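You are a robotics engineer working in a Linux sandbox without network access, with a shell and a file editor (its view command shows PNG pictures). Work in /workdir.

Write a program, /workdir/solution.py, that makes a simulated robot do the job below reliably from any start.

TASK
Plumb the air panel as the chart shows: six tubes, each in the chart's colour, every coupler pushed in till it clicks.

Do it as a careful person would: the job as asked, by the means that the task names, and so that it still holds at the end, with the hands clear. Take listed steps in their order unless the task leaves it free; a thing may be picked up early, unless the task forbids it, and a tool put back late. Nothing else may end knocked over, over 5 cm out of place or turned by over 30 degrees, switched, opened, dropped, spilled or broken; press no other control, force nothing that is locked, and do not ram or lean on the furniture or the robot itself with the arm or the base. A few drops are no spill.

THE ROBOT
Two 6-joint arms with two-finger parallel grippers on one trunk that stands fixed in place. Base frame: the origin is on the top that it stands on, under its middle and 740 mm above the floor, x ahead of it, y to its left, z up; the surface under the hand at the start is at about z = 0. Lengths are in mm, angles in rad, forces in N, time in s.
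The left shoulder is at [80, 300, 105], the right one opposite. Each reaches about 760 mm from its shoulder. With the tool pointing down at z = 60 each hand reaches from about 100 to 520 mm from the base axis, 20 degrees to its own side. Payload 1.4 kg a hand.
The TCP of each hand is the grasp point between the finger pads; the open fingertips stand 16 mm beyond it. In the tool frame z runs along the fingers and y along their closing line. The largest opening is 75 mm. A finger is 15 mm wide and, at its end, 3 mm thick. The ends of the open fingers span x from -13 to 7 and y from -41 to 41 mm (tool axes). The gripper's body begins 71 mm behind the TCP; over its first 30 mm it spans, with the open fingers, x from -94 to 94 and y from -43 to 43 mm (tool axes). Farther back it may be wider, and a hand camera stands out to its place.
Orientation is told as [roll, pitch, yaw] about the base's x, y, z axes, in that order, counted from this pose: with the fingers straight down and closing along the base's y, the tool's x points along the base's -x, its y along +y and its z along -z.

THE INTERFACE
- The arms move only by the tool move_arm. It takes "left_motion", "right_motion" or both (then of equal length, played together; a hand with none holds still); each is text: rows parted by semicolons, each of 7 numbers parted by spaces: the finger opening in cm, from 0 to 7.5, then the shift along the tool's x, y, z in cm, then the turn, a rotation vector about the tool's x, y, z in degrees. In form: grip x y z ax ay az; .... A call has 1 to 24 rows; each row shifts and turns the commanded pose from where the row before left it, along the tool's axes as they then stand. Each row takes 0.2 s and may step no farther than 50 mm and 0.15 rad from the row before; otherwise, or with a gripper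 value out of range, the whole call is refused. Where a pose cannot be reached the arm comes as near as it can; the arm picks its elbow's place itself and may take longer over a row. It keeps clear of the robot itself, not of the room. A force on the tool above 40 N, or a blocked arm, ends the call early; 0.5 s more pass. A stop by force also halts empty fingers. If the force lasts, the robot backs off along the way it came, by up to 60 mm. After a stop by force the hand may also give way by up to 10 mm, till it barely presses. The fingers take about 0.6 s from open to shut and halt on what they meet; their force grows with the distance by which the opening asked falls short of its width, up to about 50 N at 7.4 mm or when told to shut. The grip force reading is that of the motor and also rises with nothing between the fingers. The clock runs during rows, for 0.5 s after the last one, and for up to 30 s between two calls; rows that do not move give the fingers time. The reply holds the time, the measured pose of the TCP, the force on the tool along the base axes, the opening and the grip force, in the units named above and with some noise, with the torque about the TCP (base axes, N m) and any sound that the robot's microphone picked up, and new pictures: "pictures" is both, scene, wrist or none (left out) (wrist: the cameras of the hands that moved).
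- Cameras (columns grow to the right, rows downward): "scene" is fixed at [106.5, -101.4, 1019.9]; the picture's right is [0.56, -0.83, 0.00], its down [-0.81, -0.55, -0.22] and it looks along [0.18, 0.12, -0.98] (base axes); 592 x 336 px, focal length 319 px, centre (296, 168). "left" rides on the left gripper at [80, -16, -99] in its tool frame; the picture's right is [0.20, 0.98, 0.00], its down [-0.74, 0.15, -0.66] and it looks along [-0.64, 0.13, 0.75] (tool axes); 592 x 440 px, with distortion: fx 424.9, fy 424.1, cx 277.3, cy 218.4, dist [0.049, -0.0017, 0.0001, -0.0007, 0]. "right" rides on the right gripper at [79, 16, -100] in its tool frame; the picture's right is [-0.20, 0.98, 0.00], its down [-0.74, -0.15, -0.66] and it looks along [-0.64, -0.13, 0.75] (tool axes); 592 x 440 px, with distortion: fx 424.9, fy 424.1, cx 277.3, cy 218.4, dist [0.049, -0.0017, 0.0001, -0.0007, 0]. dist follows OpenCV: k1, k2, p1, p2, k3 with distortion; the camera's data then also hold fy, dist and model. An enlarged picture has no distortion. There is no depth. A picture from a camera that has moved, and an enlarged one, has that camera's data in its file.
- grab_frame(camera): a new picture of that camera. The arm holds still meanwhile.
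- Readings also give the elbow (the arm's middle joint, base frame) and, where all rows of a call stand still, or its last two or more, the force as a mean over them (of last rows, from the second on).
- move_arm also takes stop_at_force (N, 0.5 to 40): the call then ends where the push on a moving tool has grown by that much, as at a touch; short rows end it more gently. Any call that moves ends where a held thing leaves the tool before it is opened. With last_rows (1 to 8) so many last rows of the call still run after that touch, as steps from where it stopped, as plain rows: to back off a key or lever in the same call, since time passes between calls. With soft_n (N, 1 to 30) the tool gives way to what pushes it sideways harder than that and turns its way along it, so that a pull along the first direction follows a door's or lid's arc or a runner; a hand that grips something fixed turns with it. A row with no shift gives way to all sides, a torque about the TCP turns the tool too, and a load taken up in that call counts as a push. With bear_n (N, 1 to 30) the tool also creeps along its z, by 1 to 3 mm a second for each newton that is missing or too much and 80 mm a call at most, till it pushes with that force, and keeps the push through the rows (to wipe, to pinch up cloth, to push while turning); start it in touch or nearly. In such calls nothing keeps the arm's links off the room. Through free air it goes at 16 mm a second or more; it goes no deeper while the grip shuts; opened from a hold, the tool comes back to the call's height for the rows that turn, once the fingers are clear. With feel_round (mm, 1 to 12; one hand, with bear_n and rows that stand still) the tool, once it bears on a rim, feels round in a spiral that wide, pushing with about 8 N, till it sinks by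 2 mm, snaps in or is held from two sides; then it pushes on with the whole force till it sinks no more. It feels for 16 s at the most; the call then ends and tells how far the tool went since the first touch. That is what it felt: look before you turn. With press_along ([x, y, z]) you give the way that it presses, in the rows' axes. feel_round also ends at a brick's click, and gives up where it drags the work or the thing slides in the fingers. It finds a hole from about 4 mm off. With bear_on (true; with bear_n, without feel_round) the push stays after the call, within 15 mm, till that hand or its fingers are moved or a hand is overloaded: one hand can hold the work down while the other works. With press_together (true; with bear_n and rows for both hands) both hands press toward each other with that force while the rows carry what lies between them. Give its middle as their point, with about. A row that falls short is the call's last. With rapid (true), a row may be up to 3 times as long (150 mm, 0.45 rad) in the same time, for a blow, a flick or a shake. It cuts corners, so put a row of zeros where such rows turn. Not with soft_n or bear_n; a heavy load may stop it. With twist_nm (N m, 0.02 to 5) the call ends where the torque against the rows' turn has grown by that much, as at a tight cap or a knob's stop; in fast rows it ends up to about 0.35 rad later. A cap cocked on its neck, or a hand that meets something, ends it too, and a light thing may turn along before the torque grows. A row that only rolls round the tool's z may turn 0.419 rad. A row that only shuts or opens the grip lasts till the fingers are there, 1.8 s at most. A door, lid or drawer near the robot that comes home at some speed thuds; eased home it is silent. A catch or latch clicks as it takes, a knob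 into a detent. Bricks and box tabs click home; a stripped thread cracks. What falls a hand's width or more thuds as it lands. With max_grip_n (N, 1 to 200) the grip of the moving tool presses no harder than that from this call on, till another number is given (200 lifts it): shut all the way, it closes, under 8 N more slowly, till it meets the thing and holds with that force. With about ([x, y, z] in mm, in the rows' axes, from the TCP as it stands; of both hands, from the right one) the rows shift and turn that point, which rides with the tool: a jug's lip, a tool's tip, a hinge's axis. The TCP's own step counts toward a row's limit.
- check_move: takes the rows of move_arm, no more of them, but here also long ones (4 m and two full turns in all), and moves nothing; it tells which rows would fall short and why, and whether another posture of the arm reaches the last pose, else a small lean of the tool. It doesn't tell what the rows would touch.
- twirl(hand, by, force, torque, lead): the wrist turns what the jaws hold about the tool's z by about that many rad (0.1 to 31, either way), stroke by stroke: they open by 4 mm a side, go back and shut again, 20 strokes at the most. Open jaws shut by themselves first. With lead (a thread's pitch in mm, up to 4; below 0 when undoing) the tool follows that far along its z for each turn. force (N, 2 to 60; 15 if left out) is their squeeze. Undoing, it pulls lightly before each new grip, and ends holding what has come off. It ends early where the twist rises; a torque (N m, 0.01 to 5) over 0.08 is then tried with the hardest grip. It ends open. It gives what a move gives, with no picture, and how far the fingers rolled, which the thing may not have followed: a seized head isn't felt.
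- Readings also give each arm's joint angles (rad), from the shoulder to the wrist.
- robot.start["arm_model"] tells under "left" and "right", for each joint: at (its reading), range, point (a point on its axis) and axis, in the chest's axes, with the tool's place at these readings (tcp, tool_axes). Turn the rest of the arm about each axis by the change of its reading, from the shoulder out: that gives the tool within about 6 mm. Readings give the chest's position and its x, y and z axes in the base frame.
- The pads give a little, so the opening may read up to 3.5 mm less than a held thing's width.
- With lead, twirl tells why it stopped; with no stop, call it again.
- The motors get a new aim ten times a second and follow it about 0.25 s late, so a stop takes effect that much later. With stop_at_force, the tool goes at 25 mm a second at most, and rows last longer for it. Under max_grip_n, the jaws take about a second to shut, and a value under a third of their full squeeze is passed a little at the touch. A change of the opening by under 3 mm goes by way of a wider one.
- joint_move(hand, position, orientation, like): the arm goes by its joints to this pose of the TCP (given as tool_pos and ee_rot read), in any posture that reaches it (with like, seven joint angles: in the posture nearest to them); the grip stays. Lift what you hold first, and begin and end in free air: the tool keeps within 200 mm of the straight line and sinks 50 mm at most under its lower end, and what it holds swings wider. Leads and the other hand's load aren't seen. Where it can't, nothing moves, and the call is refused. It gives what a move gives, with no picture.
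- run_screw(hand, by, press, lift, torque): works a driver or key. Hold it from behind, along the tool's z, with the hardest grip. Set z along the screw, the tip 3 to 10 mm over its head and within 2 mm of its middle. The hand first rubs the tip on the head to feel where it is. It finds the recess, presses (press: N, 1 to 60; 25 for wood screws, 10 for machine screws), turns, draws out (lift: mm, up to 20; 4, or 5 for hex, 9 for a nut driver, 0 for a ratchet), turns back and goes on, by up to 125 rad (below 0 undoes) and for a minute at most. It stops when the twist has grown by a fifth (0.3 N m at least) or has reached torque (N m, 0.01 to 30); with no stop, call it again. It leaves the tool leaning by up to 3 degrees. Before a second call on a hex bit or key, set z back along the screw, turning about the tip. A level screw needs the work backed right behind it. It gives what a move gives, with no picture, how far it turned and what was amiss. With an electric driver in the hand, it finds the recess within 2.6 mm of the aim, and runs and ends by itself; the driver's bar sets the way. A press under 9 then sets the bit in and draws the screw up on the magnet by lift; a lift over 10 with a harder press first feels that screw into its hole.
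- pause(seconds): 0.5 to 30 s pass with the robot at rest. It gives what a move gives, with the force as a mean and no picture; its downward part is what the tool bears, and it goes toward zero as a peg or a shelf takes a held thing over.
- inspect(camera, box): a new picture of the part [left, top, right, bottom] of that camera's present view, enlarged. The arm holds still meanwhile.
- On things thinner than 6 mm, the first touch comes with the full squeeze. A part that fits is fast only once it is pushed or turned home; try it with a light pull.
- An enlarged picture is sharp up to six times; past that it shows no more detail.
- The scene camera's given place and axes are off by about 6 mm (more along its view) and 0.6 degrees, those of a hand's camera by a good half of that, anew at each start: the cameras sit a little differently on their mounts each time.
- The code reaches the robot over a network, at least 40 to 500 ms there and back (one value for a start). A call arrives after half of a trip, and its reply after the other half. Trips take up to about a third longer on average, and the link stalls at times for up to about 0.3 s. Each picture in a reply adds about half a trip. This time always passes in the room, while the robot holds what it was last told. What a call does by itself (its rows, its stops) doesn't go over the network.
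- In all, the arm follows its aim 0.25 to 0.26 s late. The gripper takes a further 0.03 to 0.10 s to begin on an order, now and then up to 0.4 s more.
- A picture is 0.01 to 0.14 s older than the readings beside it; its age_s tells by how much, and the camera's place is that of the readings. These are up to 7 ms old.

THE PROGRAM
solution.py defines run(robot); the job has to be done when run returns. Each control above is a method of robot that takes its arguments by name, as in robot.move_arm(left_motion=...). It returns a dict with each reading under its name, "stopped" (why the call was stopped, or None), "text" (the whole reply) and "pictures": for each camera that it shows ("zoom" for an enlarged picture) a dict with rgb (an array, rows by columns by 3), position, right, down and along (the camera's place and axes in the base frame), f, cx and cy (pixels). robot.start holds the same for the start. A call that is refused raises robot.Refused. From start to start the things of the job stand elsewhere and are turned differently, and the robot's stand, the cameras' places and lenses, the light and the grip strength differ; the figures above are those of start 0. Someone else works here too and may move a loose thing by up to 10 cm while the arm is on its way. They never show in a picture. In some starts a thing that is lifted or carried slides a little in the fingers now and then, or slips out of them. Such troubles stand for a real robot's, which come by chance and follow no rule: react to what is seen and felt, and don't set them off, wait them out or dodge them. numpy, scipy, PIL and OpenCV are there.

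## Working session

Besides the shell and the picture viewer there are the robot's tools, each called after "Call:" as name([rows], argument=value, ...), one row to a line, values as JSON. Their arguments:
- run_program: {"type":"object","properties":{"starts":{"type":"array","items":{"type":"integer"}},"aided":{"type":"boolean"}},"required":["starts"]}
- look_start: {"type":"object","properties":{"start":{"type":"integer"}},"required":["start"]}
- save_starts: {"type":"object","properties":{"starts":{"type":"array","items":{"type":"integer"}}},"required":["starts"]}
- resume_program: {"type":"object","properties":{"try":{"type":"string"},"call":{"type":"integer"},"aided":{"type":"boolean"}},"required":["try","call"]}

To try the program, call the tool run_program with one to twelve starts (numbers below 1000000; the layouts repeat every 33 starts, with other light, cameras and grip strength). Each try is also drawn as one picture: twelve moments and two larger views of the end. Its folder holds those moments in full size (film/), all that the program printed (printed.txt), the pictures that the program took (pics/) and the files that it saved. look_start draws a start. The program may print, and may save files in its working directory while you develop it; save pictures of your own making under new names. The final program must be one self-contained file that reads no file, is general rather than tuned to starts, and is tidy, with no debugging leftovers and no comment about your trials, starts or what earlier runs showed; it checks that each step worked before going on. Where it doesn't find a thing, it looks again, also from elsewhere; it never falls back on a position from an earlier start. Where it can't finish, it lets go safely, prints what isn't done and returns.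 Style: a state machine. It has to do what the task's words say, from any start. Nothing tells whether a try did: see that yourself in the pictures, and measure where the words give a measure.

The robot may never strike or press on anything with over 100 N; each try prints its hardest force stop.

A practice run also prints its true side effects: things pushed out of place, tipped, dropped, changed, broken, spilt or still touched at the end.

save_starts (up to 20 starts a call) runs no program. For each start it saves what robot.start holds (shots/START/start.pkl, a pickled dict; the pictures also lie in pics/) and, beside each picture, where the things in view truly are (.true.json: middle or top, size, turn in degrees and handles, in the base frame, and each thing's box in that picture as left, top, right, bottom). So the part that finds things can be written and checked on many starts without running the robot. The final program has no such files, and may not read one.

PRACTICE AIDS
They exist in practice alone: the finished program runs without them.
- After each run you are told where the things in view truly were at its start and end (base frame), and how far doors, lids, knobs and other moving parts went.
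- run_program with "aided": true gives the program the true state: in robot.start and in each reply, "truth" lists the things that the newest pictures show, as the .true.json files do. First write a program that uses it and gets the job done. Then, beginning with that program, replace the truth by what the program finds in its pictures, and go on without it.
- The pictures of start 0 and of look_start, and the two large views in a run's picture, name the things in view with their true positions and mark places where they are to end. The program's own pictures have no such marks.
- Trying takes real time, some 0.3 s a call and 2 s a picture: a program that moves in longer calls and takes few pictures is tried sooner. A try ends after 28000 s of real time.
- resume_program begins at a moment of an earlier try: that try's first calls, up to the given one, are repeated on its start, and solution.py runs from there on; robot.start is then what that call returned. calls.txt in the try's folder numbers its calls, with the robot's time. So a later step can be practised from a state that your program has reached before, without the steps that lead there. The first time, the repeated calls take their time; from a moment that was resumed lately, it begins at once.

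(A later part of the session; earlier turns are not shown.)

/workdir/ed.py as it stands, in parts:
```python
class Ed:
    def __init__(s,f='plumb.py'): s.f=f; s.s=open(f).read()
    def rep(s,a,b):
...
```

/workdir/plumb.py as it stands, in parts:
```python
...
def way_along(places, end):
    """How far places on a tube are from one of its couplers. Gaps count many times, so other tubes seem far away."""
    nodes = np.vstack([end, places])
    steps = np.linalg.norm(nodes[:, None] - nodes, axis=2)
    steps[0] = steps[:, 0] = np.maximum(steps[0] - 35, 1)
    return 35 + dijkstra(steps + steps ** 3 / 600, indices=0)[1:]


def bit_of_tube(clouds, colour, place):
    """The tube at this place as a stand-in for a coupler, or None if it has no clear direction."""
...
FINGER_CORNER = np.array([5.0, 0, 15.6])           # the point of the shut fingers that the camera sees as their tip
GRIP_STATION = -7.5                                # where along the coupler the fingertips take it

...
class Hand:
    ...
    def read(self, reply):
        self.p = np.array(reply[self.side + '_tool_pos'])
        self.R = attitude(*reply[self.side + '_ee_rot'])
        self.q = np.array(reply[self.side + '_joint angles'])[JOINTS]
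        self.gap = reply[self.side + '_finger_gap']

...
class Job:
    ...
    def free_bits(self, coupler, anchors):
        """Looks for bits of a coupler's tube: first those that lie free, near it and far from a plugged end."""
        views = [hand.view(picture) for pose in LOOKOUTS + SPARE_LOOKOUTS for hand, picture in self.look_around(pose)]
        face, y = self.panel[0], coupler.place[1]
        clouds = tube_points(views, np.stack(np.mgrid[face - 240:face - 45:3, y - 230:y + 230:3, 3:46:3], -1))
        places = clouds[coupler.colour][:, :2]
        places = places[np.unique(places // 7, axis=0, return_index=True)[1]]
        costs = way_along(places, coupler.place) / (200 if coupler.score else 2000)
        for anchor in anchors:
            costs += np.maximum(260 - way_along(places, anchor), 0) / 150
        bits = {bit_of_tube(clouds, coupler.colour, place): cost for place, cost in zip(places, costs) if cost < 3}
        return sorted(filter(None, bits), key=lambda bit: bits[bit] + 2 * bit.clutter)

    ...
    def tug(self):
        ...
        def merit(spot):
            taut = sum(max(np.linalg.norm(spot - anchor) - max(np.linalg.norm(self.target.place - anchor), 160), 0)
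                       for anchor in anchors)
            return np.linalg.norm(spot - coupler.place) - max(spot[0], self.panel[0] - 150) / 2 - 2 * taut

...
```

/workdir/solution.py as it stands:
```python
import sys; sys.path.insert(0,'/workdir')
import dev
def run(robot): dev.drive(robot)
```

```bash
cd /workdir && python3 - <<'E'
s=open('plumb.py').read()
s=s.replace("GRIP_STATION = -7.5 ","GRIP_STATION = -7.0 ")
s=s.replace("- max(spot[0], self.panel[0] - 150) / 2 - 2 * taut","- abs(self.panel[0] - 180 - spot[0]) / 2 - 2 * taut")
s=s.replace('''        costs = way_along(places, coupler.place) / (200 if coupler.score else 2000)
''','''        way = way_along(places, coupler.place)
        costs = way / (200 if coupler.score else 2000) + (way < 40)
''')
open('plumb.py','w').write(s)
import numpy as np, plumb
e=np.zeros((0,3)); pl=e[:,:2]; pl=pl[np.unique(pl//7,axis=0,return_index=True)[1]]; print(plumb.way_along(pl,np.array([1.,2])))
print(plumb.bit_of_tube([np.array([[1.,2,3]]),e,e],0,np.array([1.,2])))
E
cat stress.py; cp stress.py solution.py
```

```text
[]
None
import sys; sys.path.insert(0,'/workdir')
import dev,plumb,numpy as np
from plumb import Stop
dev.LIMIT[0]=1000
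class Job(dev.Job):
    def carry(s):
        if not hasattr(s,'rng'): s.rng=np.random.default_rng(int(s.robot.start['pictures']['scene']['rgb'].sum()))
        if s.rng.random()<0.33:
            way=s.way_to(s.hand,*s.at_port(-33),32); u=s.rng.uniform(0.2,2.8); k=min(int(u),len(way)-1); f=u%1
            p0,R0=(way[k-1].p,way[k-1].R) if k else s.hand.pose()
            s.go(*way[:k],Stop(p0+f*(way[k].p-p0),plumb.turn(f*plumb.turn_of(way[k].R@R0.T))@R0,32),Stop(opening=22,wait=2),Stop(opening=0,wait=1))
            print('   DROP',round(u,1),s.hand.pose()[0].round(),s.hand.gap)
            if not s.holds(): return s.let_go
        return super().carry()
dev.Job=Job
def run(robot): dev.drive(robot)
```

```bash
cd /workdir && ls && cat stress.py && wc -l plumb.py && diff solution.py stress.py && echo same
```

```text
__pycache__
a_.py
brief.py
calls.py
core.py
data.py
dev.py
ed.py
endpics.py
evaldip.py
evalfit.py
evalflip.py
evalports.py
exp.py
firsts.pkl
fit0.py
fit1.py
flip0.pkl
flip1.pkl
flip2.pkl
lay.py
lib.py
mkports.py
mkset.py
mont.py
pics
pics.py
plumb.py
plumb_tug.py
plumb_v1.py
plumb_v2.py
plumb_v3.py
plumb_v4.py
plumb_v5.py
plumb_v6.py
plumb_v7.py
plumb_v8.py
plumb_v9.py
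ports.pkl
pushes.pkl
res.py
runs
see.py
set020.pkl
shots
show.py
solution.py
start0
stations.pkl
stations.py
stress.py
t0.py
t1.py
t2.py
t3.py
tips.py
v
vis0.py
vox.py
wrap.py
import sys; sys.path.insert(0,'/workdir')
import dev,plumb,numpy as np
from plumb import Stop
dev.LIMIT[0]=1000
class Job(dev.Job):
    def carry(s):
        if not hasattr(s,'rng'): s.rng=np.random.default_rng(int(s.robot.start['pictures']['scene']['rgb'].sum()))
        if s.rng.random()<0.33:
            way=s.way_to(s.hand,*s.at_port(-33),32); u=s.rng.uniform(0.2,2.8); k=min(int(u),len(way)-1); f=u%1
            p0,R0=(way[k-1].p,way[k-1].R) if k else s.hand.pose()
            s.go(*way[:k],Stop(p0+f*(way[k].p-p0),plumb.turn(f*plumb.turn_of(way[k].R@R0.T))@R0,32),Stop(opening=22,wait=2),Stop(opening=0,wait=1))
            print('   DROP',round(u,1),s.hand.pose()[0].round(),s.hand.gap)
            if not s.holds(): return s.let_go
        return super().carry()
dev.Job=Job
def run(robot): dev.drive(robot)
1352 plumb.py
same
```

```bash
cd /workdir && sed -n 1,460p plumb.py
```

```text
"""Plumbs the air panel: six tubes, twelve push-in couplers, seen with the hand cameras only."""
from dataclasses import dataclass
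from functools import cached_property
from itertools import combinations, product

import cv2
import numpy as np
from scipy.optimize import least_squares
from scipy.sparse.csgraph import dijkstra
from scipy.spatial.transform import Rotation

BLUE, YELLOW, BLACK = range(3)
COLOURS = ('blue', 'yellow', 'black')
SIGN = {'left': 1, 'right': -1}
UP = np.array([0, 0, 1.0])

# The panel's ports from left to right, and their distance from its middle.
PORTS = ('OUT', 'SIDE A', 'SIDE B', 'P', '1A', '1B', '2A', '2B', 'X', 'END A', 'END B', 'IN')
PORT_Y = np.array([310, 230, 180, 100, 60, 20, -20, -60, -100, -180, -230, -310.0])
PORT_Z = 40.0
RING_RADIUS = 9.0


@dataclass(frozen=True)
class Tube:
    colour: int
    ports: tuple
    side: str
    layer: int      # counted from the panel's middle outward


CHART = (Tube(YELLOW, (2, 5), 'left', 0), Tube(BLUE, (6, 9), 'right', 0), Tube(BLUE, (1, 4), 'left', 1),
         Tube(YELLOW, (7, 10), 'right', 1), Tube(BLACK, (0, 3), 'left', 2), Tube(BLACK, (8, 11), 'right', 2))


# ---------------------------------------------------------------- geometry

FINGERS_DOWN = np.diag([-1.0, 1.0, -1.0])


def unit(v):
    return v / np.linalg.norm(v, axis=-1, keepdims=True)


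def turn(vector):
    return Rotation.from_rotvec(vector).as_matrix()


def turn_of(R):
    return Rotation.from_matrix(R).as_rotvec()


def attitude(roll, pitch, yaw):
    return Rotation.from_euler('xyz', [roll, pitch, yaw]).as_matrix() @ FINGERS_DOWN


def wrap(angle):
    return (angle + np.pi) % (2 * np.pi) - np.pi


def port_places(panel):
    x, y, yaw = panel
    return np.c_[x - np.sin(yaw) * PORT_Y, y + np.cos(yaw) * PORT_Y, np.full(12, PORT_Z)]


def lying(x, y, heading, dip=0.0, raised=0.0):
    """The pose of a coupler that rests on its lowest edge: its middle, and axes with x toward the nipple."""
    height = 7 * np.cos(dip) + max(-14 * np.sin(dip), 10 * np.sin(dip), 22 * np.sin(dip) - 3.8 * np.cos(dip))
    return np.array([x, y, height + raised]), turn(heading * UP) @ turn([0, dip, 0])


# ---------------------------------------------------------------- pictures

def sample(image, uv):
    uv = np.asarray(uv, np.float32) - 0.5
    flat = uv.reshape(-1, uv.shape[-2], 2)
    out = cv2.remap(image, flat[..., 0], flat[..., 1], cv2.INTER_LINEAR, borderMode=cv2.BORDER_REPLICATE)
    return out.reshape(uv.shape[:-1] + image.shape[2:])


def paints(rgb):
    """How blue, how yellow or brass, and how black each pixel is, with the light's cast taken out."""
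    f = rgb.astype(np.float32)
    bright = f.mean(2)
    plain = (bright > np.percentile(bright, 55)) & (np.ptp(f, axis=2) < 0.3 * bright)
    f = cv2.GaussianBlur(f / np.median(f[plain], axis=0).astype(np.float32), (0, 0), 0.6)
    bright = f.max(2)
    ground = cv2.morphologyEx(cv2.medianBlur(bright, 5), cv2.MORPH_CLOSE, np.ones((81, 81)))
    ground = cv2.blur(ground, (31, 31)).clip(0.6, 1.1)
    tint = (f[..., 2] - f[..., 0]) / (f[..., 2] + f[..., 0] + 0.15)
    blue = np.clip(0.5 + (tint - 0.22) / 0.2, 0, 1)
    warm = np.clip(0.5 - (tint + 0.22) / 0.2, 0, 1)
    black = np.clip(0.5 + (0.5 - bright / ground) / 0.22, 0, 1) * (1 - blue) * (1 - warm)
    sheen = cv2.morphologyEx(black, cv2.MORPH_CLOSE, cv2.getStructuringElement(cv2.MORPH_ELLIPSE, (15, 15)))
    black = np.maximum(black, sheen * np.clip((0.9 - bright / ground) / 0.12, 0, 1) * (1 - blue) * (1 - warm))
    return np.dstack([blue, warm, black]).astype(np.float32)


class View:
    """A picture with its camera; hidden marks the pixels that the fingers take up."""

    def __init__(self, picture):
        self.rgb = picture['rgb']
        self.pos = self.axes = self.hidden = None
        self.f = np.array([picture['f'], picture.get('fy', picture['f'])], float)
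        self.c = np.array([picture['cx'], picture['cy']], float)
        self.dist = np.asarray(picture.get('dist', np.zeros(5)), float)

    @cached_property
    def paint(self):
        return paints(self.rgb)

    def pixels(self, slopes):
        k1, k2, p1, p2, k3 = self.dist
        x, y = slopes[..., 0], slopes[..., 1]
        r2 = x * x + y * y
        gain = 1 + r2 * (k1 + r2 * (k2 + r2 * k3))
        return self.c + self.f * np.stack([x * gain + 2 * p1 * x * y + p2 * (r2 + 2 * x * x),
                                           y * gain + 2 * p2 * x * y + p1 * (r2 + 2 * y * y)], -1)

    def slopes(self, uv):
        xy = (uv - self.c) / self.f
        for _ in range(5):
            xy = xy + (uv - self.pixels(xy)) / self.f
        return xy

    def project(self, points):
        C = (points - self.pos) @ self.axes
        return self.pixels(C[..., :2] / np.maximum(C[..., 2:], 20))

    def rays(self, uv):
        xy = self.slopes(uv)
        return np.concatenate([xy, np.ones_like(xy[..., :1])], -1) @ self.axes.T

    def meet(self, uv, point, normal):
        rays = self.rays(uv)
        return self.pos + rays * (((point - self.pos) @ normal) / (rays @ normal))[..., None]

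    def shows(self, uv):
        inside = ((uv > 1) & (uv < np.array(self.rgb.shape[1::-1]) - 1)).all(-1)
        return inside & (sample(self.hidden, uv) < 0.5)


def find_rings(view):
    """The whole brass rings round free ports: (slopes of the middle, depth by size)."""
    f = cv2.GaussianBlur(view.rgb.astype(np.float32), (0, 0), 0.65)
    chroma = f[..., 0] - f[..., 2]
    warmth = chroma / (f.mean(2) + 10)
    warmth -= np.median(warmth[f.max(2) > np.percentile(f.max(2), 45)])
    rings, middles = [], []
    for level in (0.42, 0.3, 0.58):
        contours, tree = cv2.findContours((warmth > level).astype(np.uint8), cv2.RETR_CCOMP, cv2.CHAIN_APPROX_NONE)
        for contour, (_, _, child, parent) in zip(contours, tree[0] if contours else []):
            if parent >= 0 or child < 0 or len(contour) < 25:
                continue
            middle, size, angle = cv2.fitEllipse(contour)
            middle, radii = np.array(middle) + 0.5, np.array(size) / 2
            axes = turn(np.radians(angle) * UP)[:2, :2].T
            if radii[1] > 2.2 * radii[0] or any(np.linalg.norm(middle - m) < 6 for m in middles):
                continue
            if np.std(np.linalg.norm((contour[:, 0] + 0.5 - middle) @ axes.T / radii, axis=1)) * radii[1] > 0.6:
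                continue
            angles = np.linspace(0, 2 * np.pi, 48, endpoint=False)
            spokes = (np.c_[np.cos(angles), np.sin(angles)] * (radii + 0.5)) @ axes
            across = np.linspace(-1, 1, 29) * min(3.5, radii[0] / 3.5)
            profile = sample(chroma, middle + spokes[:, None] + unit(spokes)[:, None] * across[:, None])
            high, low = profile[:, :3].mean(1, keepdims=True), profile[:, -3:].mean(1, keepdims=True)
            if np.min(high - low) < max(0.3 * np.median(high - low), 1):
                continue
            share = np.clip((profile - low) / (high - low), 0, 1).mean(1)
            edge = middle + spokes + unit(spokes) * (across[-1] * (2 * share - 1))[:, None]
            anchor = view.pos + 200 * view.rays(middle)
            on_face = view.meet(edge, anchor, np.array([1.0, 0, 0])) - anchor
            (y, z), (narrow, wide), _ = cv2.fitEllipse(on_face[:, 1:].astype(np.float32))
            if wide < 1.35 * narrow:
                middles.append(middle)
                depth = 200 * 2 * RING_RADIUS / np.sqrt(narrow * wide)
                rings.append((view.slopes(view.project(anchor + [0, y, z])), depth))
    return rings


def name_rings(view, rings, panel=None):
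    """Tells the rings' ports by the pattern of their gaps, helped by the panel's rough pose if that is known.

    Returns (port, slopes) for each ring and the panel's pose that follows; no rings if the pattern is unclear.
    """
    if len(rings) < (4 if panel is None else 3):
        return [], None
    P = view.pos + np.array([np.r_[xy, 1] * depth for xy, depth in rings]) @ view.axes.T
    along = np.linalg.svd(P - P.mean(0))[2][0]
    spots = (P - P.mean(0)) @ along * np.sign(along[1])
    shifts = np.arange(-150, 151, 2.0) if panel is None else panel[1] + np.arange(-50, 51, 2.0)
    y = np.array([P[:, 1].mean() - shift + spots * scale for shift in shifts for scale in np.linspace(0.95, 1.05, 5)])
    options = np.abs(y[..., None] - PORT_Y).argmin(-1)
    costs = np.sqrt(np.mean((y - PORT_Y[options]) ** 2, axis=1))
    ports = options[costs.argmin()]
    rival = costs[(options != ports).any(1)].min(initial=np.inf)
    if costs.min() > 4 or rival < 2 * costs.min() + 2 or len(set(ports)) < len(ports):
        return [], None
    guess = np.r_[P[:, 0].mean(), (P[:, 1] - PORT_Y[ports]).mean(), 0]
    return [(port, xy) for port, (xy, _) in zip(ports, rings)], guess


def match_rings(view, rings, panel, within):
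    """The rings that lie near a port of the known panel: (port, slopes)."""
    C = (port_places(panel) - view.pos) @ view.axes
    matches = []
    for xy, depth in rings:
        miss = np.linalg.norm(C[:, :2] - xy * C[:, 2:], axis=1)
        port = miss.argmin()
        if miss[port] < within and abs(depth / C[port, 2] - 1) < 0.15:
            matches.append((port, xy))
    return matches


def find_fingers(views):
    """The shut fingers are what is dark in every picture: their mask and the pixel of their tip."""
    greys = [cv2.GaussianBlur(view.rgb.mean(2), (0, 0), 0.6) for view in views]
    bright = np.percentile([g / np.percentile(g[:130], 70) for g in greys], 80, axis=0)
    dark = cv2.morphologyEx((bright < 0.55).astype(np.uint8), cv2.MORPH_OPEN, np.ones((3, 3)))
    _, labels, stats, _ = cv2.connectedComponentsWithStats(dark)
    rows, cols = np.nonzero(labels == 1 + stats[1:, cv2.CC_STAT_AREA].argmax())
    mask = np.zeros(dark.shape, np.float32)
    for row in np.unique(rows):
        mask[row, cols[rows == row].min():cols[rows == row].max() + 1] = 1
    tip = np.array([cols[rows < rows.min() + 6].mean() + 0.5, rows.min()])
    return cv2.dilate(mask, np.ones((7, 7))), tip


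# ---------------------------------------------------------------- couplers

def prism(start, start_radius, end, end_radius, flat=0.414):
    ring = np.array([(a * p, b * q) for a in (1, -1) for b in (1, -1) for p, q in ((1, flat), (flat, 1))])
    return np.vstack([np.c_[np.full(8, x), radius * ring] for x, radius in ((start, start_radius), (end, end_radius))])


# A coupler along its own x: brass nipple, body, steel collar and the first bit of tube.
PARTS = np.array([prism(10, 3.5, 21.2, 3.2), prism(-16, 7, 10, 7, 0.55), prism(-22, 3.9, -16, 5),
                  prism(-32, 3, -22, 3)])
NIPPLE_TIP = np.array([22.0, 0, 0])
NIPPLE_LENGTH = 12.0
SEATED_DEPTH = 8.5      # a nipple that seems to be in less deep than this may not be latched
LOOSE_DEPTH = 4.5       # and less deep than this, it is not


class Patch:
    """The pixels round a coupler's presumed place, and how well a pose of the coupler explains them.

    Paint that the pose leaves unexplained may be a neighbour's; it counts by the weight stray.
    """

    def __init__(self, view, colour, pose, margin, grain, stray=0.5):
        self.view, self.colour, self.blur, self.stray = view, colour, 1.5 * grain, stray
        self.depth = max((pose[0] - view.pos) @ view.axes[:, 2], 20)
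        outline = self.outlines(pose).reshape(-1, 2)
        grid = [np.arange(a - margin, b + margin, grain) for a, b in zip(outline.min(0), outline.max(0))]
        self.xy = np.stack(np.meshgrid(*grid), -1).reshape(-1, 2).astype(np.float32)
        self.xy = self.xy[self.distance(outline) < margin]
        uv = view.pixels(self.xy / self.depth)
        self.seen = view.shows(uv).astype(np.float32)
        paint = sample(view.paint, uv)
        self.own, self.warm = paint[:, colour], paint[:, YELLOW]
        self.other = paint.sum(1) - self.own

    def outlines(self, pose):
        C = (PARTS @ pose[1].T + pose[0] - self.view.pos) @ self.view.axes
        return (C[..., :2] / np.maximum(C[..., 2:], 20) * self.depth).astype(np.float32)

    def distance(self, points):
        hull = cv2.convexHull(points)[:, 0]
        outward = unit((np.roll(hull, -1, 0) - hull)[:, ::-1] * np.float32([1, -1]))
        return (outward @ self.xy.T - (outward * hull).sum(1)[:, None]).max(0)

    def cover(self, pose):
        """The share of each pixel that each part takes up, nearer parts hiding farther ones."""
        outlines, free, shares = self.outlines(pose), 1.0, [None] * len(PARTS)
        for i in np.argsort(np.abs(PARTS[:, :, 0].mean(1) - (self.view.pos - pose[0]) @ pose[1][:, 0])):
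            shares[i] = free * np.clip(0.5 - self.distance(outlines[i]) / self.blur, 0, 1)
            free = free - shares[i]
        return shares

    def misfit(self, pose):
        nipple, body, collar, stub = self.cover(pose)
        painted = body + stub + nipple * (self.colour == YELLOW) + 0.4 * collar * (self.colour == BLACK)
        missing = (painted - self.own) * self.seen * (1 - 0.6 * self.other)
        missing = np.maximum(missing, self.stray * missing)
        return missing if self.colour == YELLOW else np.r_[missing, 1.25 * (nipple - self.warm) * self.seen]

    def fit(self, pose_of, start, steps, spread=np.inf):
        """Gauss-Newton over the parameters of pose_of: (parameters, cost)."""
        x = start = np.array(start, float)
        steps = np.array(steps, float)

        def residuals(x):
            return np.r_[self.misfit(pose_of(x)), 2 * (x - start) / spread]

        r = residuals(x)
        for _ in range(8):
            J = np.array([residuals(x + d) - residuals(x - d) for d in np.diag(steps) / 2])
            dx = np.linalg.solve(J @ J.T + 0.01 * np.eye(len(x)), -J @ r) * steps
            for gain in (2.0, 1.0, 0.4):
                better = residuals(x + gain * dx)
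                if better @ better < r @ r:
                    x, r = x + gain * dx, better
                    break
            else:
                break
        return x, r @ r

    def grades(self, pose):
        """How much of the body is in view, and the share of the right paint on each part and round them."""
        nipple, body, _, stub = self.cover(pose)
        gap = np.min([self.distance(outline) for outline in self.outlines(pose)], 0)

        def share(paint, where):
            return float(((paint * where) @ self.seen + 0.5) / (where @ self.seen + 1))

        return dict(seen=float(body @ self.seen / (body.sum() + 1)), body=share(self.own, body),
                    covered=share(self.other, body), nipple=share(self.warm, nipple),
                    stub=share(self.own, stub) + 0.6 * share(self.other, stub),
                    halo=share(self.own, 1.0 * ((gap > 1.2) & (gap < 4))))


@dataclass(eq=False)
class Coupler:
    colour: int
    place: np.ndarray
    heading: float
    dip: float = 0.0
    raised: float = 0.0
    score: float = 0.0
    clutter: float = 0.0
    tube: Tube = None

    @property
    def pose(self):
        return lying(*self.place, self.heading, self.dip, self.raised)


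class Surroundings:
    """A map of the other tubes and couplers round a coupler, in its own axes and counted from the grip."""
    OWN = (prism(8, 5.5, 24, 5), prism(-18, 9, 12, 9, 0.55), prism(-24, 6, -15, 7), prism(-70, 10, -18, 5))
    X, Y = (axis.ravel() for axis in np.meshgrid(np.arange(-60, 61, 2.0), np.arange(-50, 51, 2.0)))

    def __init__(self, view, coupler, height_of=lambda colour, places: np.full(len(places), 9.0)):
        """height_of tells how high a tube of a colour would be at places."""
        middle, axes = coupler.pose
        foreign = [(view.paint[..., colour] > 0.7).astype(np.float32) for colour in range(3)]
        for part, colour in [*zip(self.OWN, (YELLOW, BLACK, BLACK, coupler.colour)), (self.OWN[1], coupler.colour)]:
            outline = view.project(part @ axes.T + middle).clip(-2000, 2000).astype(np.int32)
            cv2.fillConvexPoly(foreign[colour], cv2.convexHull(outline), 0)
        self.places = middle[:2] + np.c_[self.X + GRIP_STATION, self.Y] @ axes[:2, :2].T
        self.taken = self.low = np.zeros(len(self.X))
        for colour in range(3):
            z = height_of(colour, self.places)
            uv = view.project(np.c_[self.places, z])
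            there = np.where(view.shows(uv), sample(foreign[colour], uv), 0.04)
            self.taken, self.low = np.maximum(self.taken, there), np.maximum(self.low, there * (z < 24))

    def within(self, x0, x1, y, half_width):
        return (self.X >= x0) & (self.X <= x1) & (np.abs(self.Y - y) <= half_width)

    def clutter(self, along=0):
        """The share of the open fingers' room on the table that other things take up."""
        return self.low[self.within(along - 9, along + 9, 0, 17)].mean()

    def berth_cost(self, berth, face):
        """How badly a spot suits for the fingers to come down at, and for the coupler to be lifted from."""
        blocked = np.maximum(self.taken, self.places[:, 0] > face - 4)
        crowding = sum(blocked[self.within(berth[0] - 14, berth[0] + 32, berth[1], width)].mean() for width in (12, 20))
        distance = np.hypot(*berth)
        way = np.array(berth) / max(distance, 1)
        ahead = self.X * way[0] + self.Y * way[1]
        swept = (np.abs(self.X * way[1] - self.Y * way[0]) < 8) & (ahead > 0) & (ahead < distance)
        shoving = (self.taken * ahead)[swept].sum() / 2000
        return crowding + shoving + distance / 600 + max(berth[0], 0) * self.clutter() / 60

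    def berths(self, face, failed):
        """The spots round the coupler, the best first; those near one that has failed come later."""
        def cost(berth):
            nearness = sum(np.exp(-np.sum(np.subtract(berth, other) ** 2) / 800) for other in failed)
            return self.berth_cost(berth, face) + 0.3 * nearness

        return sorted(((x, y) for x in range(-42, 22, 7) for y in range(-35, 36, 7)), key=cost)

    def landing(self, berth):
        """Where along the coupler's line, between the berth and the grip, the open fingers best go down."""
        return min(np.linspace(0, berth[0], 4), key=lambda along: self.clutter(along) + abs(along) / 600)


def fit_lying(view, colour, place, presumed=()):
    """The coupler that lies about there, or None. Presumed headings are tried first."""
    def pose_of(x):
        return lying(*x)

    patch = Patch(view, colour, lying(*place, 0), 28, 1.8)
    headings = np.linspace(-np.pi, np.pi, 24, endpoint=False)
    costs = np.array([np.sum(patch.misfit(lying(*place, heading)) ** 2) for heading in headings])
    lows = [i for i in np.argsort(costs) if costs[i] <= min(costs[i - 1], costs[(i + 1) % 24])][:3]
    rough = sorted((patch.fit(pose_of, [*place, headings[i]], [1.5, 1.5, 0.12]) for i in lows), key=lambda fit: fit[1])
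    starts = [(*place, heading) for heading in presumed] + [x for x, _ in rough]
    starts.append(rough[0][0] + np.r_[-4 * np.cos(rough[0][0][2]), -4 * np.sin(rough[0][0][2]), np.pi])
    best = None
    for x in starts:
        patch = Patch(view, colour, lying(*x), 6, 0.7)
        x, _ = patch.fit(pose_of, [*x, 0], [0.6, 0.6, 0.04, 0.06], np.r_[[np.inf] * 3, 0.15])
        g = patch.grades(lying(*x))
        if g['seen'] < 0.6 or g['body'] < 0.4 or g['body'] + g['covered'] < 0.8 or g['halo'] > 0.45:
            continue
        score = g['body'] - g['halo'] + 0.5 * g['seen'] + 0.4 * min(g['nipple'], 0.5) + 0.3 * g['stub'] - 0.9
        score -= 0.22 * (np.cos(x[2]) < -0.3) + 0.7 * max(-0.15 - x[3], 0)      # few point away from the panel, or up
        if best is None or score > best.score:
            best = Coupler(colour, x[:2], wrap(x[2]), np.clip(x[3], -0.1, 0.4), score=score, clutter=g['covered'])
        if score > 0.75:
            break
    if best:
        best.clutter = max(best.clutter, Surroundings(view, best).clutter())
    return best


def find_couplers(view, colour, wanted):
    """The couplers of this colour on the table, where wanted(places) holds. Bodies are thicker than tubes."""
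    mask = ((view.paint[..., colour] > 0.5) & (view.hidden < 0.5)).astype(np.uint8)
    width = cv2.distanceTransform(cv2.morphologyEx(mask, cv2.MORPH_CLOSE, np.ones((3, 3))), cv2.DIST_L2, 5)
    rows, cols = np.nonzero((width >= cv2.dilate(width, np.ones((5, 5)))) & (width > 4))
    P = view.meet(np.c_[cols, rows] + 0.5, 7 * UP, UP)
    radius = width[rows, cols] * ((P - view.pos) @ view.axes[:, 2]) / view.f[0]
    keep = (radius > 5) & (radius < 16) & (np.linalg.norm(P - view.pos, axis=1) < 480) & wanted(P[:, :2])
    found, tried = [], []
    for place in P[keep][np.argsort(-radius[keep]), :2]:
        if all(np.linalg.norm(place - other) > 11 for other in tried):
            coupler = fit_lying(view, colour, place)
            tried.append(place)
            if coupler:
                found.append(coupler)
                tried.append(coupler.place)
    return found


def tube_points(views, grid):
    """For each colour, the points of a grid at which all views show that colour, or another tube that hides it."""
    own = bare = 0
    for view in views:
        uv = view.project(grid)
        painted, seen = sample(cv2.dilate(view.paint, np.ones((7, 7))), uv) > 0.5, view.shows(uv)
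        own, bare = own + (painted & seen[..., None]), bare + (seen & ~painted.any(-1))
    return [grid[(count >= 2) & (bare <= count // 5)] for count in np.moveaxis(own, -1, 0)]


def way_along(places, end):
    """How far places on a tube are from one of its couplers. Gaps count many times, so other tubes seem far away."""
    nodes = np.vstack([end, places])
    steps = np.linalg.norm(nodes[:, None] - nodes, axis=2)
    steps[0] = steps[:, 0] = np.maximum(steps[0] - 35, 1)
    return 35 + dijkstra(steps + steps ** 3 / 600, indices=0)[1:]


def bit_of_tube(clouds, colour, place):
    """The tube at this place as a stand-in for a coupler, or None if it has no clear direction."""
    near = clouds[colour][np.linalg.norm(clouds[colour][:, :2] - place, axis=1) < 18]
```

```bash
cd /workdir && sed -n 460,900p plumb.py
```

```text
    near = clouds[colour][np.linalg.norm(clouds[colour][:, :2] - place, axis=1) < 18]
    (width, length), axes = np.linalg.eigh(np.cov(near[:, :2].T, bias=True))
    if len(near) < 20 or length < max(3 * width, 60):
        return None
    middle, (dx, dy) = near.mean(0), axes[:, 1] * np.copysign(1, axes[0, 1])
    beside, along = np.abs((np.vstack(clouds) - middle)[:, :2] @ axes).T
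    clutter = max(np.sum((along < 18) & (beside < 24)) / len(near) - 1, 0)
    return Coupler(colour, middle[:2], np.arctan2(dy, dx), raised=max(middle[2] - 18, -1), clutter=clutter)


def depth_in_port(views, colour, mouth, facing):
    """How deep a coupler's nipple sits in a port: minus infinity for an empty port, None for a hidden one."""
    def pose_of(x):
        return mouth + facing @ ([*x, 0] - NIPPLE_TIP), facing

    seated = pose_of([NIPPLE_LENGTH, 0])
    patches = [Patch(view, colour, pose_of([8, 0]), 11, 0.8, stray=1.0) for view in views]
    clear = [g['seen'] - g['covered'] for g in (patch.grades(seated) for patch in patches)]
    if max(clear) < 0.6:
        return None
    patch = patches[np.argmax(clear)]
    x, _ = min((patch.fit(pose_of, [depth, 0], [0.8, 0.8], 6) for depth in (NIPPLE_LENGTH, 4)), key=lambda fit: fit[1])
    g = patch.grades(pose_of(x))
    return x[0] if g['body'] > 0.6 * (1 - g['covered']) and abs(x[1]) < 6 else -np.inf


def distinct(couplers):
    """One sighting for each coupler, the best first."""
    kept = []
    for coupler in sorted(couplers, key=lambda c: -c.score):
        if all(np.linalg.norm(coupler.place - other.place) > 16 for other in kept):
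            kept.append(coupler)
    return kept


# ---------------------------------------------------------------- arms

JOINTS = [0, 1, 3, 4, 5, 6]
STIFFNESS = np.array([170, 200, 200, 12.5, 12.5, 12.5])   # of the joints, N m per rad
FINGER_TIP = np.array([0, 0, 16.0])                # tool frame
FINGER_CORNER = np.array([5.0, 0, 15.6])           # the point of the shut fingers that the camera sees as their tip
GRIP_STATION = -7.0                                # where along the coupler the fingertips take it


@dataclass
class Stop:
    """A stop on a hand's way: its true pose, mm a row on the way there, a push, a new opening, rows of rest."""
    p: np.ndarray = None
    R: np.ndarray = None
    pace: float = 45.0
    force: np.ndarray = None
    opening: float = None
    wait: int = 0


def as_text(rows):
    return '; '.join(' '.join(f'{x:.4f}' for x in row) for row in rows)


class Chain:
    """An arm's kinematics."""
    MASSES = (1.0, 0.8, 0.4, 0.4, 0.6)

    def __init__(self, start, side):
        model, chest = start['arm_model'][side], np.array(start['chest position'])
        self.at = np.array(model['at'])[JOINTS]
        self.range = np.array(model['range'])[JOINTS]
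        self.point = np.array(model['point'])[JOINTS] + chest
        self.axis = unit(np.array(model['axis'])[JOINTS])
        self.tcp = np.array(model['tcp']) + chest
        self.tool = Rotation.from_matrix(np.array(model['tool_axes']).T).as_matrix()
        self.cross = np.array([np.cross(np.eye(3), axis) for axis in self.axis])

    def forward(self, q):
        """For each row of joint angles: the TCP, the tool's axes, and each joint's point and axis."""
        q = np.atleast_2d(q)
        R, shift, points, axes = np.tile(np.eye(3), (len(q), 1, 1)), np.zeros((len(q), 3)), [], []
        for i, K in enumerate(self.cross):
            points.append(R @ self.point[i] + shift)
            axes.append(R @ self.axis[i])
            angle = (q[:, i] - self.at[i])[:, None, None]
            R = R @ (np.eye(3) + np.sin(angle) * K + (1 - np.cos(angle)) * (K @ K))
            shift = points[-1] - R @ self.point[i]
        return R @ self.tcp + shift, R @ self.tool, np.stack(points, 1), np.stack(axes, 1)

    def jacobian(self, q):
        p, R, points, axes = (x[0] for x in self.forward(q))
        return p, R, np.vstack([np.cross(axes, p - points).T, axes.T])

    def inverse(self, p, R, q):
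        """The joint angles for a pose, and how far they stay from their limits."""
        for _ in range(60):
            p1, R1, J = self.jacobian(q)
            miss = np.r_[p - p1, 200 * turn_of(R @ R1.T)]
            if np.abs(miss).max() < 0.01:
                return q, np.minimum(q - self.range[:, 0], self.range[:, 1] - q).min()
            J[3:] *= 200
            step = np.linalg.solve(J.T @ J + 4 * np.eye(6), J.T @ miss)
            q = q + step * min(1, 0.4 / np.abs(step).max())
        return q, -1.0

    def load(self, q):
        """The weight's torque on the three joints that carry it."""
        p, R, points, axes = self.forward(q)
        middles = [(points[:, i] + points[:, i + 1]) / 2 for i in (1, 2, 3)] + [points[:, 5], p + R @ [-44.0, 0, -100]]
        return np.stack([sum(9.81e-3 * mass * (np.cross(UP, middle - points[:, j]) * axes[:, j]).sum(1)
                             for mass, middle in zip(self.MASSES[j - 1:], middles[j - 1:])) for j in (1, 2, 3)], 1)

    def shift(self, q, dq):
        """How the tool's pose changes when the joints turn on by dq."""
        p0, R0, _, _ = self.forward(q)
        p1, R1, _, _ = self.forward(q + dq)
        return p1 - p0, R1 @ R0.transpose(0, 2, 1)


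class Hand:
    """One arm's readings, and the errors that lie between them and the truth.

    error holds six joint offsets, the sag of three joints under load, and the camera mount's shift and turn.
    """
    SPREAD = np.r_[np.radians([1, 1, 1, 3, 2, 3, 0.2, 0.2, 0.4]), 3, 3, 3, np.radians([0.3, 0.3, 0.3])]

    def __init__(self, start, side):
        self.side, self.chain = side, Chain(start, side)
        self.error, self.sightings = np.zeros(15), []
        self.fingers = self.tip_slopes = None
        self.read(start)
        self.aim, self.opening = (self.p, self.R), self.gap
        picture = start['pictures'][side]
        self.mount_pos = self.R.T @ (np.array(picture['position']) - self.p)
        axes = np.c_[picture['right'], picture['down'], picture['along']]
        self.mount_axes = Rotation.from_matrix(self.R.T @ axes).as_matrix()

    def read(self, reply):
        self.p = np.array(reply[self.side + '_tool_pos'])
        self.R = attitude(*reply[self.side + '_ee_rot'])
        self.q = np.array(reply[self.side + '_joint angles'])[JOINTS]
        self.gap = reply[self.side + '_finger_gap']

    def correction(self, q, error, load=None):
        q = np.atleast_2d(q)
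        dq = np.tile(error[:6], (len(q), 1))
        dq[:, 1:4] += error[6:9] * (self.chain.load(q) if load is None else load)
        return self.chain.shift(q, dq)

    def pose(self):
        """Where the tool truly is."""
        dp, dR = self.correction(self.q, self.error)
        return self.p + dp[0], dR[0] @ self.R

    def command(self, p, R, force=None):
        """What to command so that the tool truly stands at this pose, pushing with this force: (p, R, margin)."""
        q, p1, R1 = self.q, p, R
        for _ in range(3):
            q, margin = self.chain.inverse(p1, R1, q)
            dp, dR = self.correction(q, self.error)
            p1, R1 = p - dp[0], dR[0].T @ R
        if force is not None:
            dp, dR = self.chain.shift(q, self.chain.jacobian(q)[2][:3].T @ force / 1000 / STIFFNESS)
            p1, R1 = p1 + dp[0], dR[0] @ R1
        return p1, R1, margin

    def rows(self, way):
        """The rows that lead from the last commanded pose along a way."""
        (p0, R0), rows = self.aim, []
        for stop in way:
            self.opening = self.opening if stop.opening is None else stop.opening
            if stop.p is not None:
                p, R, _ = self.command(stop.p, stop.R, stop.force)
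                twist = turn_of(R0.T @ R)
                count = int(np.ceil(max(np.linalg.norm(p - p0) / stop.pace, np.linalg.norm(twist) / 0.14, 1)))
                for _ in range(count):
                    rows.append(np.r_[self.opening / 10, R0.T @ (p - p0) / 10 / count, np.degrees(twist) / count])
                    R0 = R0 @ turn(twist / count)
                p0 = p
            rows += [self.still_row()] * stop.wait
        self.aim = (p0, R0)
        return rows

    def still_row(self):
        return np.r_[self.opening / 10, np.zeros(6)]

    def mount(self, error):
        return self.mount_pos + error[9:12], turn(error[12:15]) @ self.mount_axes

    def place(self, view):
        """Sets a view's camera where this hand's camera now is."""
        (p, R), (offset, axes) = self.pose(), self.mount(self.error)
        view.pos, view.axes, view.hidden = p + R @ offset, R @ axes, self.fingers
        return view

    def view(self, picture):
        return self.place(View(picture))

    def note(self, matches):
        for port, xy in matches:
            self.sightings.append(np.r_[self.q, self.p, self.R.ravel(), self.chain.load(self.q)[0], port, xy])

    def misfit(self, error, panel):
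        """How far the rays to the sighted rings and to the fingertips pass them by, in standard deviations."""
        offset, axes = self.mount(error)
        out = [error / self.SPREAD]
        if self.sightings:
            S = np.array(self.sightings)
            dp, dR = self.correction(S[:, :6], error, S[:, 18:21])
            R = dR @ S[:, 9:18].reshape(-1, 3, 3)
            rings = port_places(panel)[S[:, 21].astype(int)]
            C = np.einsum('ni,nij->nj', rings - S[:, 6:9] - dp - R @ offset, R @ axes)
            miss = (C[:, :2] - S[:, 22:24] * C[:, 2:]).ravel() / 0.8
            out.append(miss / (1 + miss ** 2 / 9) ** 0.25)
        if self.tip_slopes is not None:
            C = (FINGER_CORNER - offset) @ axes
            out.append((C[:2] - self.tip_slopes * C[2]) / 0.3)
        return np.concatenate(out)


def calibrate(hands, panel):
    """Fits the panel's pose and the hands' errors to all sightings."""
    def residuals(x):
        return np.concatenate([[x[2] / 0.05]] + [h.misfit(e, x[:3]) for h, e in zip(hands, x[3:].reshape(-1, 15))])

    scale = np.concatenate([[5, 5, 0.01]] + [Hand.SPREAD] * len(hands))
    x = least_squares(residuals, np.concatenate([panel] + [h.error for h in hands]), x_scale=scale, max_nfev=20).x
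    for hand, error in zip(hands, x[3:].reshape(-1, 15)):
        hand.error = error
    return x[:3]


# ---------------------------------------------------------------- the job

# Poses for the left hand (x, y, z, pitch, yaw); the right hand's are their mirror images.
SURVEY_POSES = ((300, 170, 110, -0.5, -0.35), (365, 190, 85, -0.5, 0.25), (365, 280, 85, -0.45, 0.0),
                (330, 300, 130, -0.35, -0.25))
SPARE_SURVEY_POSES = ((310, 130, 120, -0.45, -0.15), (320, 220, 105, -0.45, -0.5), (350, 130, 90, -0.5, 0.0),
                      (290, 240, 125, -0.45, 0.0))
LOOKOUTS = ((230, 130, 135, 0.0, -0.35), (220, 200, 135, 0.0, 0.0), (225, 345, 135, 0.0, 0.0))
SPARE_LOOKOUTS = ((300, 390, 130, -0.05, 0.0), (300, 260, 130, -0.05, 0.0), (300, 130, 130, -0.05, -0.2),
                  (300, 125, 130, -0.05, -0.7), (190, 170, 125, 0.1, -0.2), (190, 330, 125, 0.1, 0.2))
PORT_LOOKOUTS = ((-32, 115, 115, -0.3, 0.0), (-32, 255, 115, -0.3, 0.0))     # from the panel's middle
TRAVEL_Z = 85.0         # of the TCP: fingers and a held coupler clear the plugged couplers
WORK_PITCH = -0.47      # leans the gripper back, clear of the panel's top
OPENING = 24.0
# Ways to take a coupler: (pitch, turn against its heading). Shutting jaws bring a slightly turned coupler into line.
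WORK_GRIPS = tuple((pitch, slant) for pitch in (WORK_PITCH, -0.6) for slant in (0, 0.4, -0.4))
SHIFT_GRIPS = ((-0.2, 0), (0.05, 0), (-0.3, np.pi), (0.05, np.pi), (0.3, 0), (0.3, np.pi))     # these suit no port
TUG_GRIPS = (SHIFT_GRIPS, WORK_GRIPS[:3])
# Corners of the gripper and its camera in the tool frame.
GRIPPER = np.array([(x, side * y, z) for side in (1, -1) for x, y, z in (
    (-6, 15, 16), (6, 15, 16), (-29, 24, -21), (-61, 37, -44), (-96, 43, -60), (-94, 43, -101), (94, 43, -71),
    (105, 40, -105))])
SEARCH = ((0, 0), (0, 4.5), (0, -4.5), (4.5, 0), (-4.5, 0), (0, 9))   # sideways and upward offsets at a port
FEED = ((-2, 0), (1, 0), (4, 1), (7, 3), (9, 6), (11, 10), (12, 14))  # steps of (depth, force) into a port
# The nipple's dip in each push. Rocking frees a wedged nipple; leaning back takes the fingers off the panel's edge.
DIPS = (0.0, 0.0, -0.14, 0.12)
MOST_TRIES = 13         # for one port
MOST_MISSES = 3         # tries in a row that get no hold of a coupler, before its tube is tugged
MOST_TUGS = 4           # for one tube
MOST_REFUSALS = 3
MOST_SECONDS = 1200


@dataclass
class Shot:
    """A picture of the survey, with the readings beside it and the rings in it."""
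    hand: Hand
    reply: dict
    view: View
    rings: list


def mirrored(pose, side):
    x, y, z, pitch, yaw = pose
    return np.array([x, y * SIGN[side], z], float), attitude(0, pitch, yaw * SIGN[side])


def at_height(p, z):
    return np.r_[p[:2], z]


class Job:
    """The state machine. Each state is a method that returns the next state."""

    def __init__(self, robot):
        self.robot, self.reply = robot, robot.start
        self.hands = {side: Hand(robot.start, side) for side in SIGN}
        self.panel = None
        self.loose, self.fresh = [], False
        self.plugged, self.reseated = set(), set()
        self.tries, self.misses = np.zeros(12), np.zeros(12)
        self.failed = [[] for _ in PORTS]      # for each port, the berths from which its coupler could not be reached
        self.tugs, self.refusals = dict.fromkeys(CHART, 0), 0
        self.port = self.target = self.hand = self.grip = None
        self.berth = (0, 0)  # where the hand comes down and goes up again, along and beside the coupler
        self.landing = 0.0   # where along the coupler the fingers open
        self.checked = True  # whether the ports were looked at since the last piece of work
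        self.doubt = False   # whether something happened since then that calls for a look at them
        self.held = None     # the held coupler's pose in the tool frame
        self.seat = None     # the offset and dip of the last push
        self.slid = 0.0      # how far it seems to have slid upward since it was taken
        self.retaken = False

    # ---- moving and looking

    def move(self, ways, pictures='none', keep_aim=False):
        """Leads hands along ways, counted from where they are or, with keep_aim, from their last command.

        Returns what was heard.
        """
        rows = {}
        for hand, way in ways.items():
            if not keep_aim:
                hand.aim = (hand.p, hand.R)
            rows[hand] = hand.rows(way)
        count, heard = max(map(len, rows.values())), ''
        for first in range(0, count, 24):
            motions = {hand.side + '_motion': as_text((own + [hand.still_row()] * count)[first:min(first + 24, count)])
                       for hand, own in rows.items()}
            self.reply = self.robot.move_arm(pictures=pictures, **motions)
            heard += str(self.reply.get('heard', ''))
            self.doubt |= 'pop' in heard
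            for hand in self.hands.values():
                hand.read(self.reply)
            if self.reply['stopped'] or 'out of reach' in self.reply['text']:
                for hand in ways:
                    hand.aim = (hand.p, hand.R)
                break
        return heard

    def go(self, *way, **options):
        return self.move({self.hand: way}, **options)

    def picture(self, hand):
        return self.reply['pictures'].get(hand.side) or self.robot.grab_frame(camera=hand.side)['pictures'][hand.side]

    def settle(self, p, R, within, free_axis):
        """Works the hand to a pose against the joints' friction; along one axis it may stay off. Returns the miss."""
        for count in range(4):
            miss = p - self.hand.pose()[0]
            across = miss - free_axis * (miss @ free_axis)
            if np.linalg.norm(across) < within or count == 3:
                return np.linalg.norm(miss)
            self.go(Stop(p - free_axis * (miss @ free_axis) * (abs(miss @ free_axis) > 6), R))

    @staticmethod
    def way_to(hand, p, R, pace=45.0):
        """A way that rises to the travel height, crosses, and comes down."""
        p0, R0 = hand.pose()
        way = [Stop(at_height(p0, TRAVEL_Z), R0, pace)] if p0[2] < TRAVEL_Z - 15 else []
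        if p[2] < TRAVEL_Z - 15:
            way.append(Stop(at_height(p, TRAVEL_Z), R, pace))
        return way + [Stop(p, R, pace)]

    def within_reach(self, hand, p, R):
        """Whether the hand can come down to this pose within its joints' ranges, clear of the table and the panel."""
        x, y, z = ((p + GRIPPER @ R.T - at_height(self.panel, 0)) @ turn(self.panel[2] * UP)).T
        in_panel = (np.abs(y) < 365) & (((x > -3) & (z < 72)) | ((x > 5) & (z < 112)))
        if z[GRIPPER[:, 2] < 0].min() < 16 or in_panel.any():
            return False
        return all(hand.command(point, R)[2] > 0.06 for point in (at_height(p, TRAVEL_Z), p))

    def can_work_at(self, hand, p, R):
        """Whether a pose is within reach and clear of the robot itself too."""
        if not self.within_reach(hand, p, R):
            return False
        p0, R0, rows = hand.p, hand.R, []
        for point in (at_height(p, TRAVEL_Z), p):
            p1, R1, _ = hand.command(point, R)
            rows.append(np.r_[OPENING / 10, R0.T @ (p1 - p0) / 10, np.degrees(turn_of(R0.T @ R1))])
            p0, R0 = p1, R1
        return 'fall short' not in self.robot.check_move(**{hand.side + '_motion': as_text(rows)})['text']

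    def park(self, hands):
        """Takes hands back to their own side."""
        homes = {hand: mirrored(LOOKOUTS[-1], hand.side) for hand in hands}
        ways = {hand: self.way_to(hand, p, R) for hand, (p, R) in homes.items()
                if np.linalg.norm(hand.pose()[0] - p) > 30}
        if ways:
            self.move(ways)

    def look_around(self, pose, origin=np.zeros(3)):
        """Both hands go to a pose with shut fingers and take a picture."""
        ways = {}
        for hand in self.hands.values():
            p, R = mirrored(pose, hand.side)
            hand.opening, ways[hand] = 0, self.way_to(hand, origin + p, R)
        self.move(ways, pictures='wrist')
        return [(hand, self.picture(hand)) for hand in self.hands.values()]

    def note_rings(self, shots, match):
        """Places the shots' cameras by the present errors; the rings named by match become the hands' sightings."""
        for hand in self.hands.values():
            hand.sightings = []
        for shot in shots:
            shot.hand.read(shot.reply)
            shot.hand.place(shot.view)
            shot.hand.note(match(shot))

    def recalibrate(self):
        self.panel = calibrate(list(self.hands.values()), self.panel)

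    # ---- keeping track of the couplers

    def on_table(self, places):
        x, y = ((places - self.panel[:2]) @ turn(self.panel[2] * UP)[:2, :2]).T
        return (x < -8) & (x > -330) & (np.abs(y) < 520)

    def open_ports(self, tube):
        return [port for port in tube.ports if port not in self.plugged]

    def is_loose(self, view, coupler):
        """Whether a sighting is of a coupler on the table, and not of a plugged one in the same line of sight."""
        ports = [port for tube in CHART if tube.colour == coupler.colour for port in tube.ports if port in self.plugged]
        plugged = port_places(self.panel)[ports] - [NIPPLE_TIP[0] - NIPPLE_LENGTH, 0, 0]
        misses = np.linalg.norm(np.cross(plugged - view.pos, unit(coupler.pose[0] - view.pos)), axis=1)
        return self.on_table(coupler.place[None])[0] and np.all(misses > 13)

    def couplers_in(self, views):
        colours = {tube.colour for tube in CHART if self.open_ports(tube)}
        return [c for view in views for colour in colours for c in find_couplers(view, colour, self.on_table)
                if c.score > 0.25 and self.is_loose(view, c)]

    def mismatch(self, tube, ends):
        """How unlikely couplers are to be this tube's loose ends: too few, badly seen, far from its ports, or not
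        side by side as an untouched tube's are."""
        middle = port_places(self.panel)[list(tube.ports), 1].mean()
        cost = 80 * (len(self.open_ports(tube)) - len(ends))
        cost += sum((end.place[1] - middle) ** 2 / 2000 + 60 * (1 - end.score) for end in ends)
        if len(ends) == 2:
            apart, askew = np.linalg.norm(ends[0].place - ends[1].place), wrap(ends[0].heading - ends[1].heading)
            cost += min(2 * abs(apart - 63) + 60 * abs(askew), 25)
        return cost

    def take_stock(self, sightings):
        """Gives each loose coupler its tube, and tells whether all were seen well."""
        self.loose, self.fresh = [], True
        for colour in range(3):
            tubes = [tube for tube in CHART if tube.colour == colour]
            found = distinct([c for c in sightings if c.colour == colour])[:6]
            choices = [[ends for count in range(len(self.open_ports(tube)) + 1) for ends in combinations(found, count)]
                       for tube in tubes]
            shares = [share for share in product(*choices) if not set(share[0]) & set(share[1])]
```

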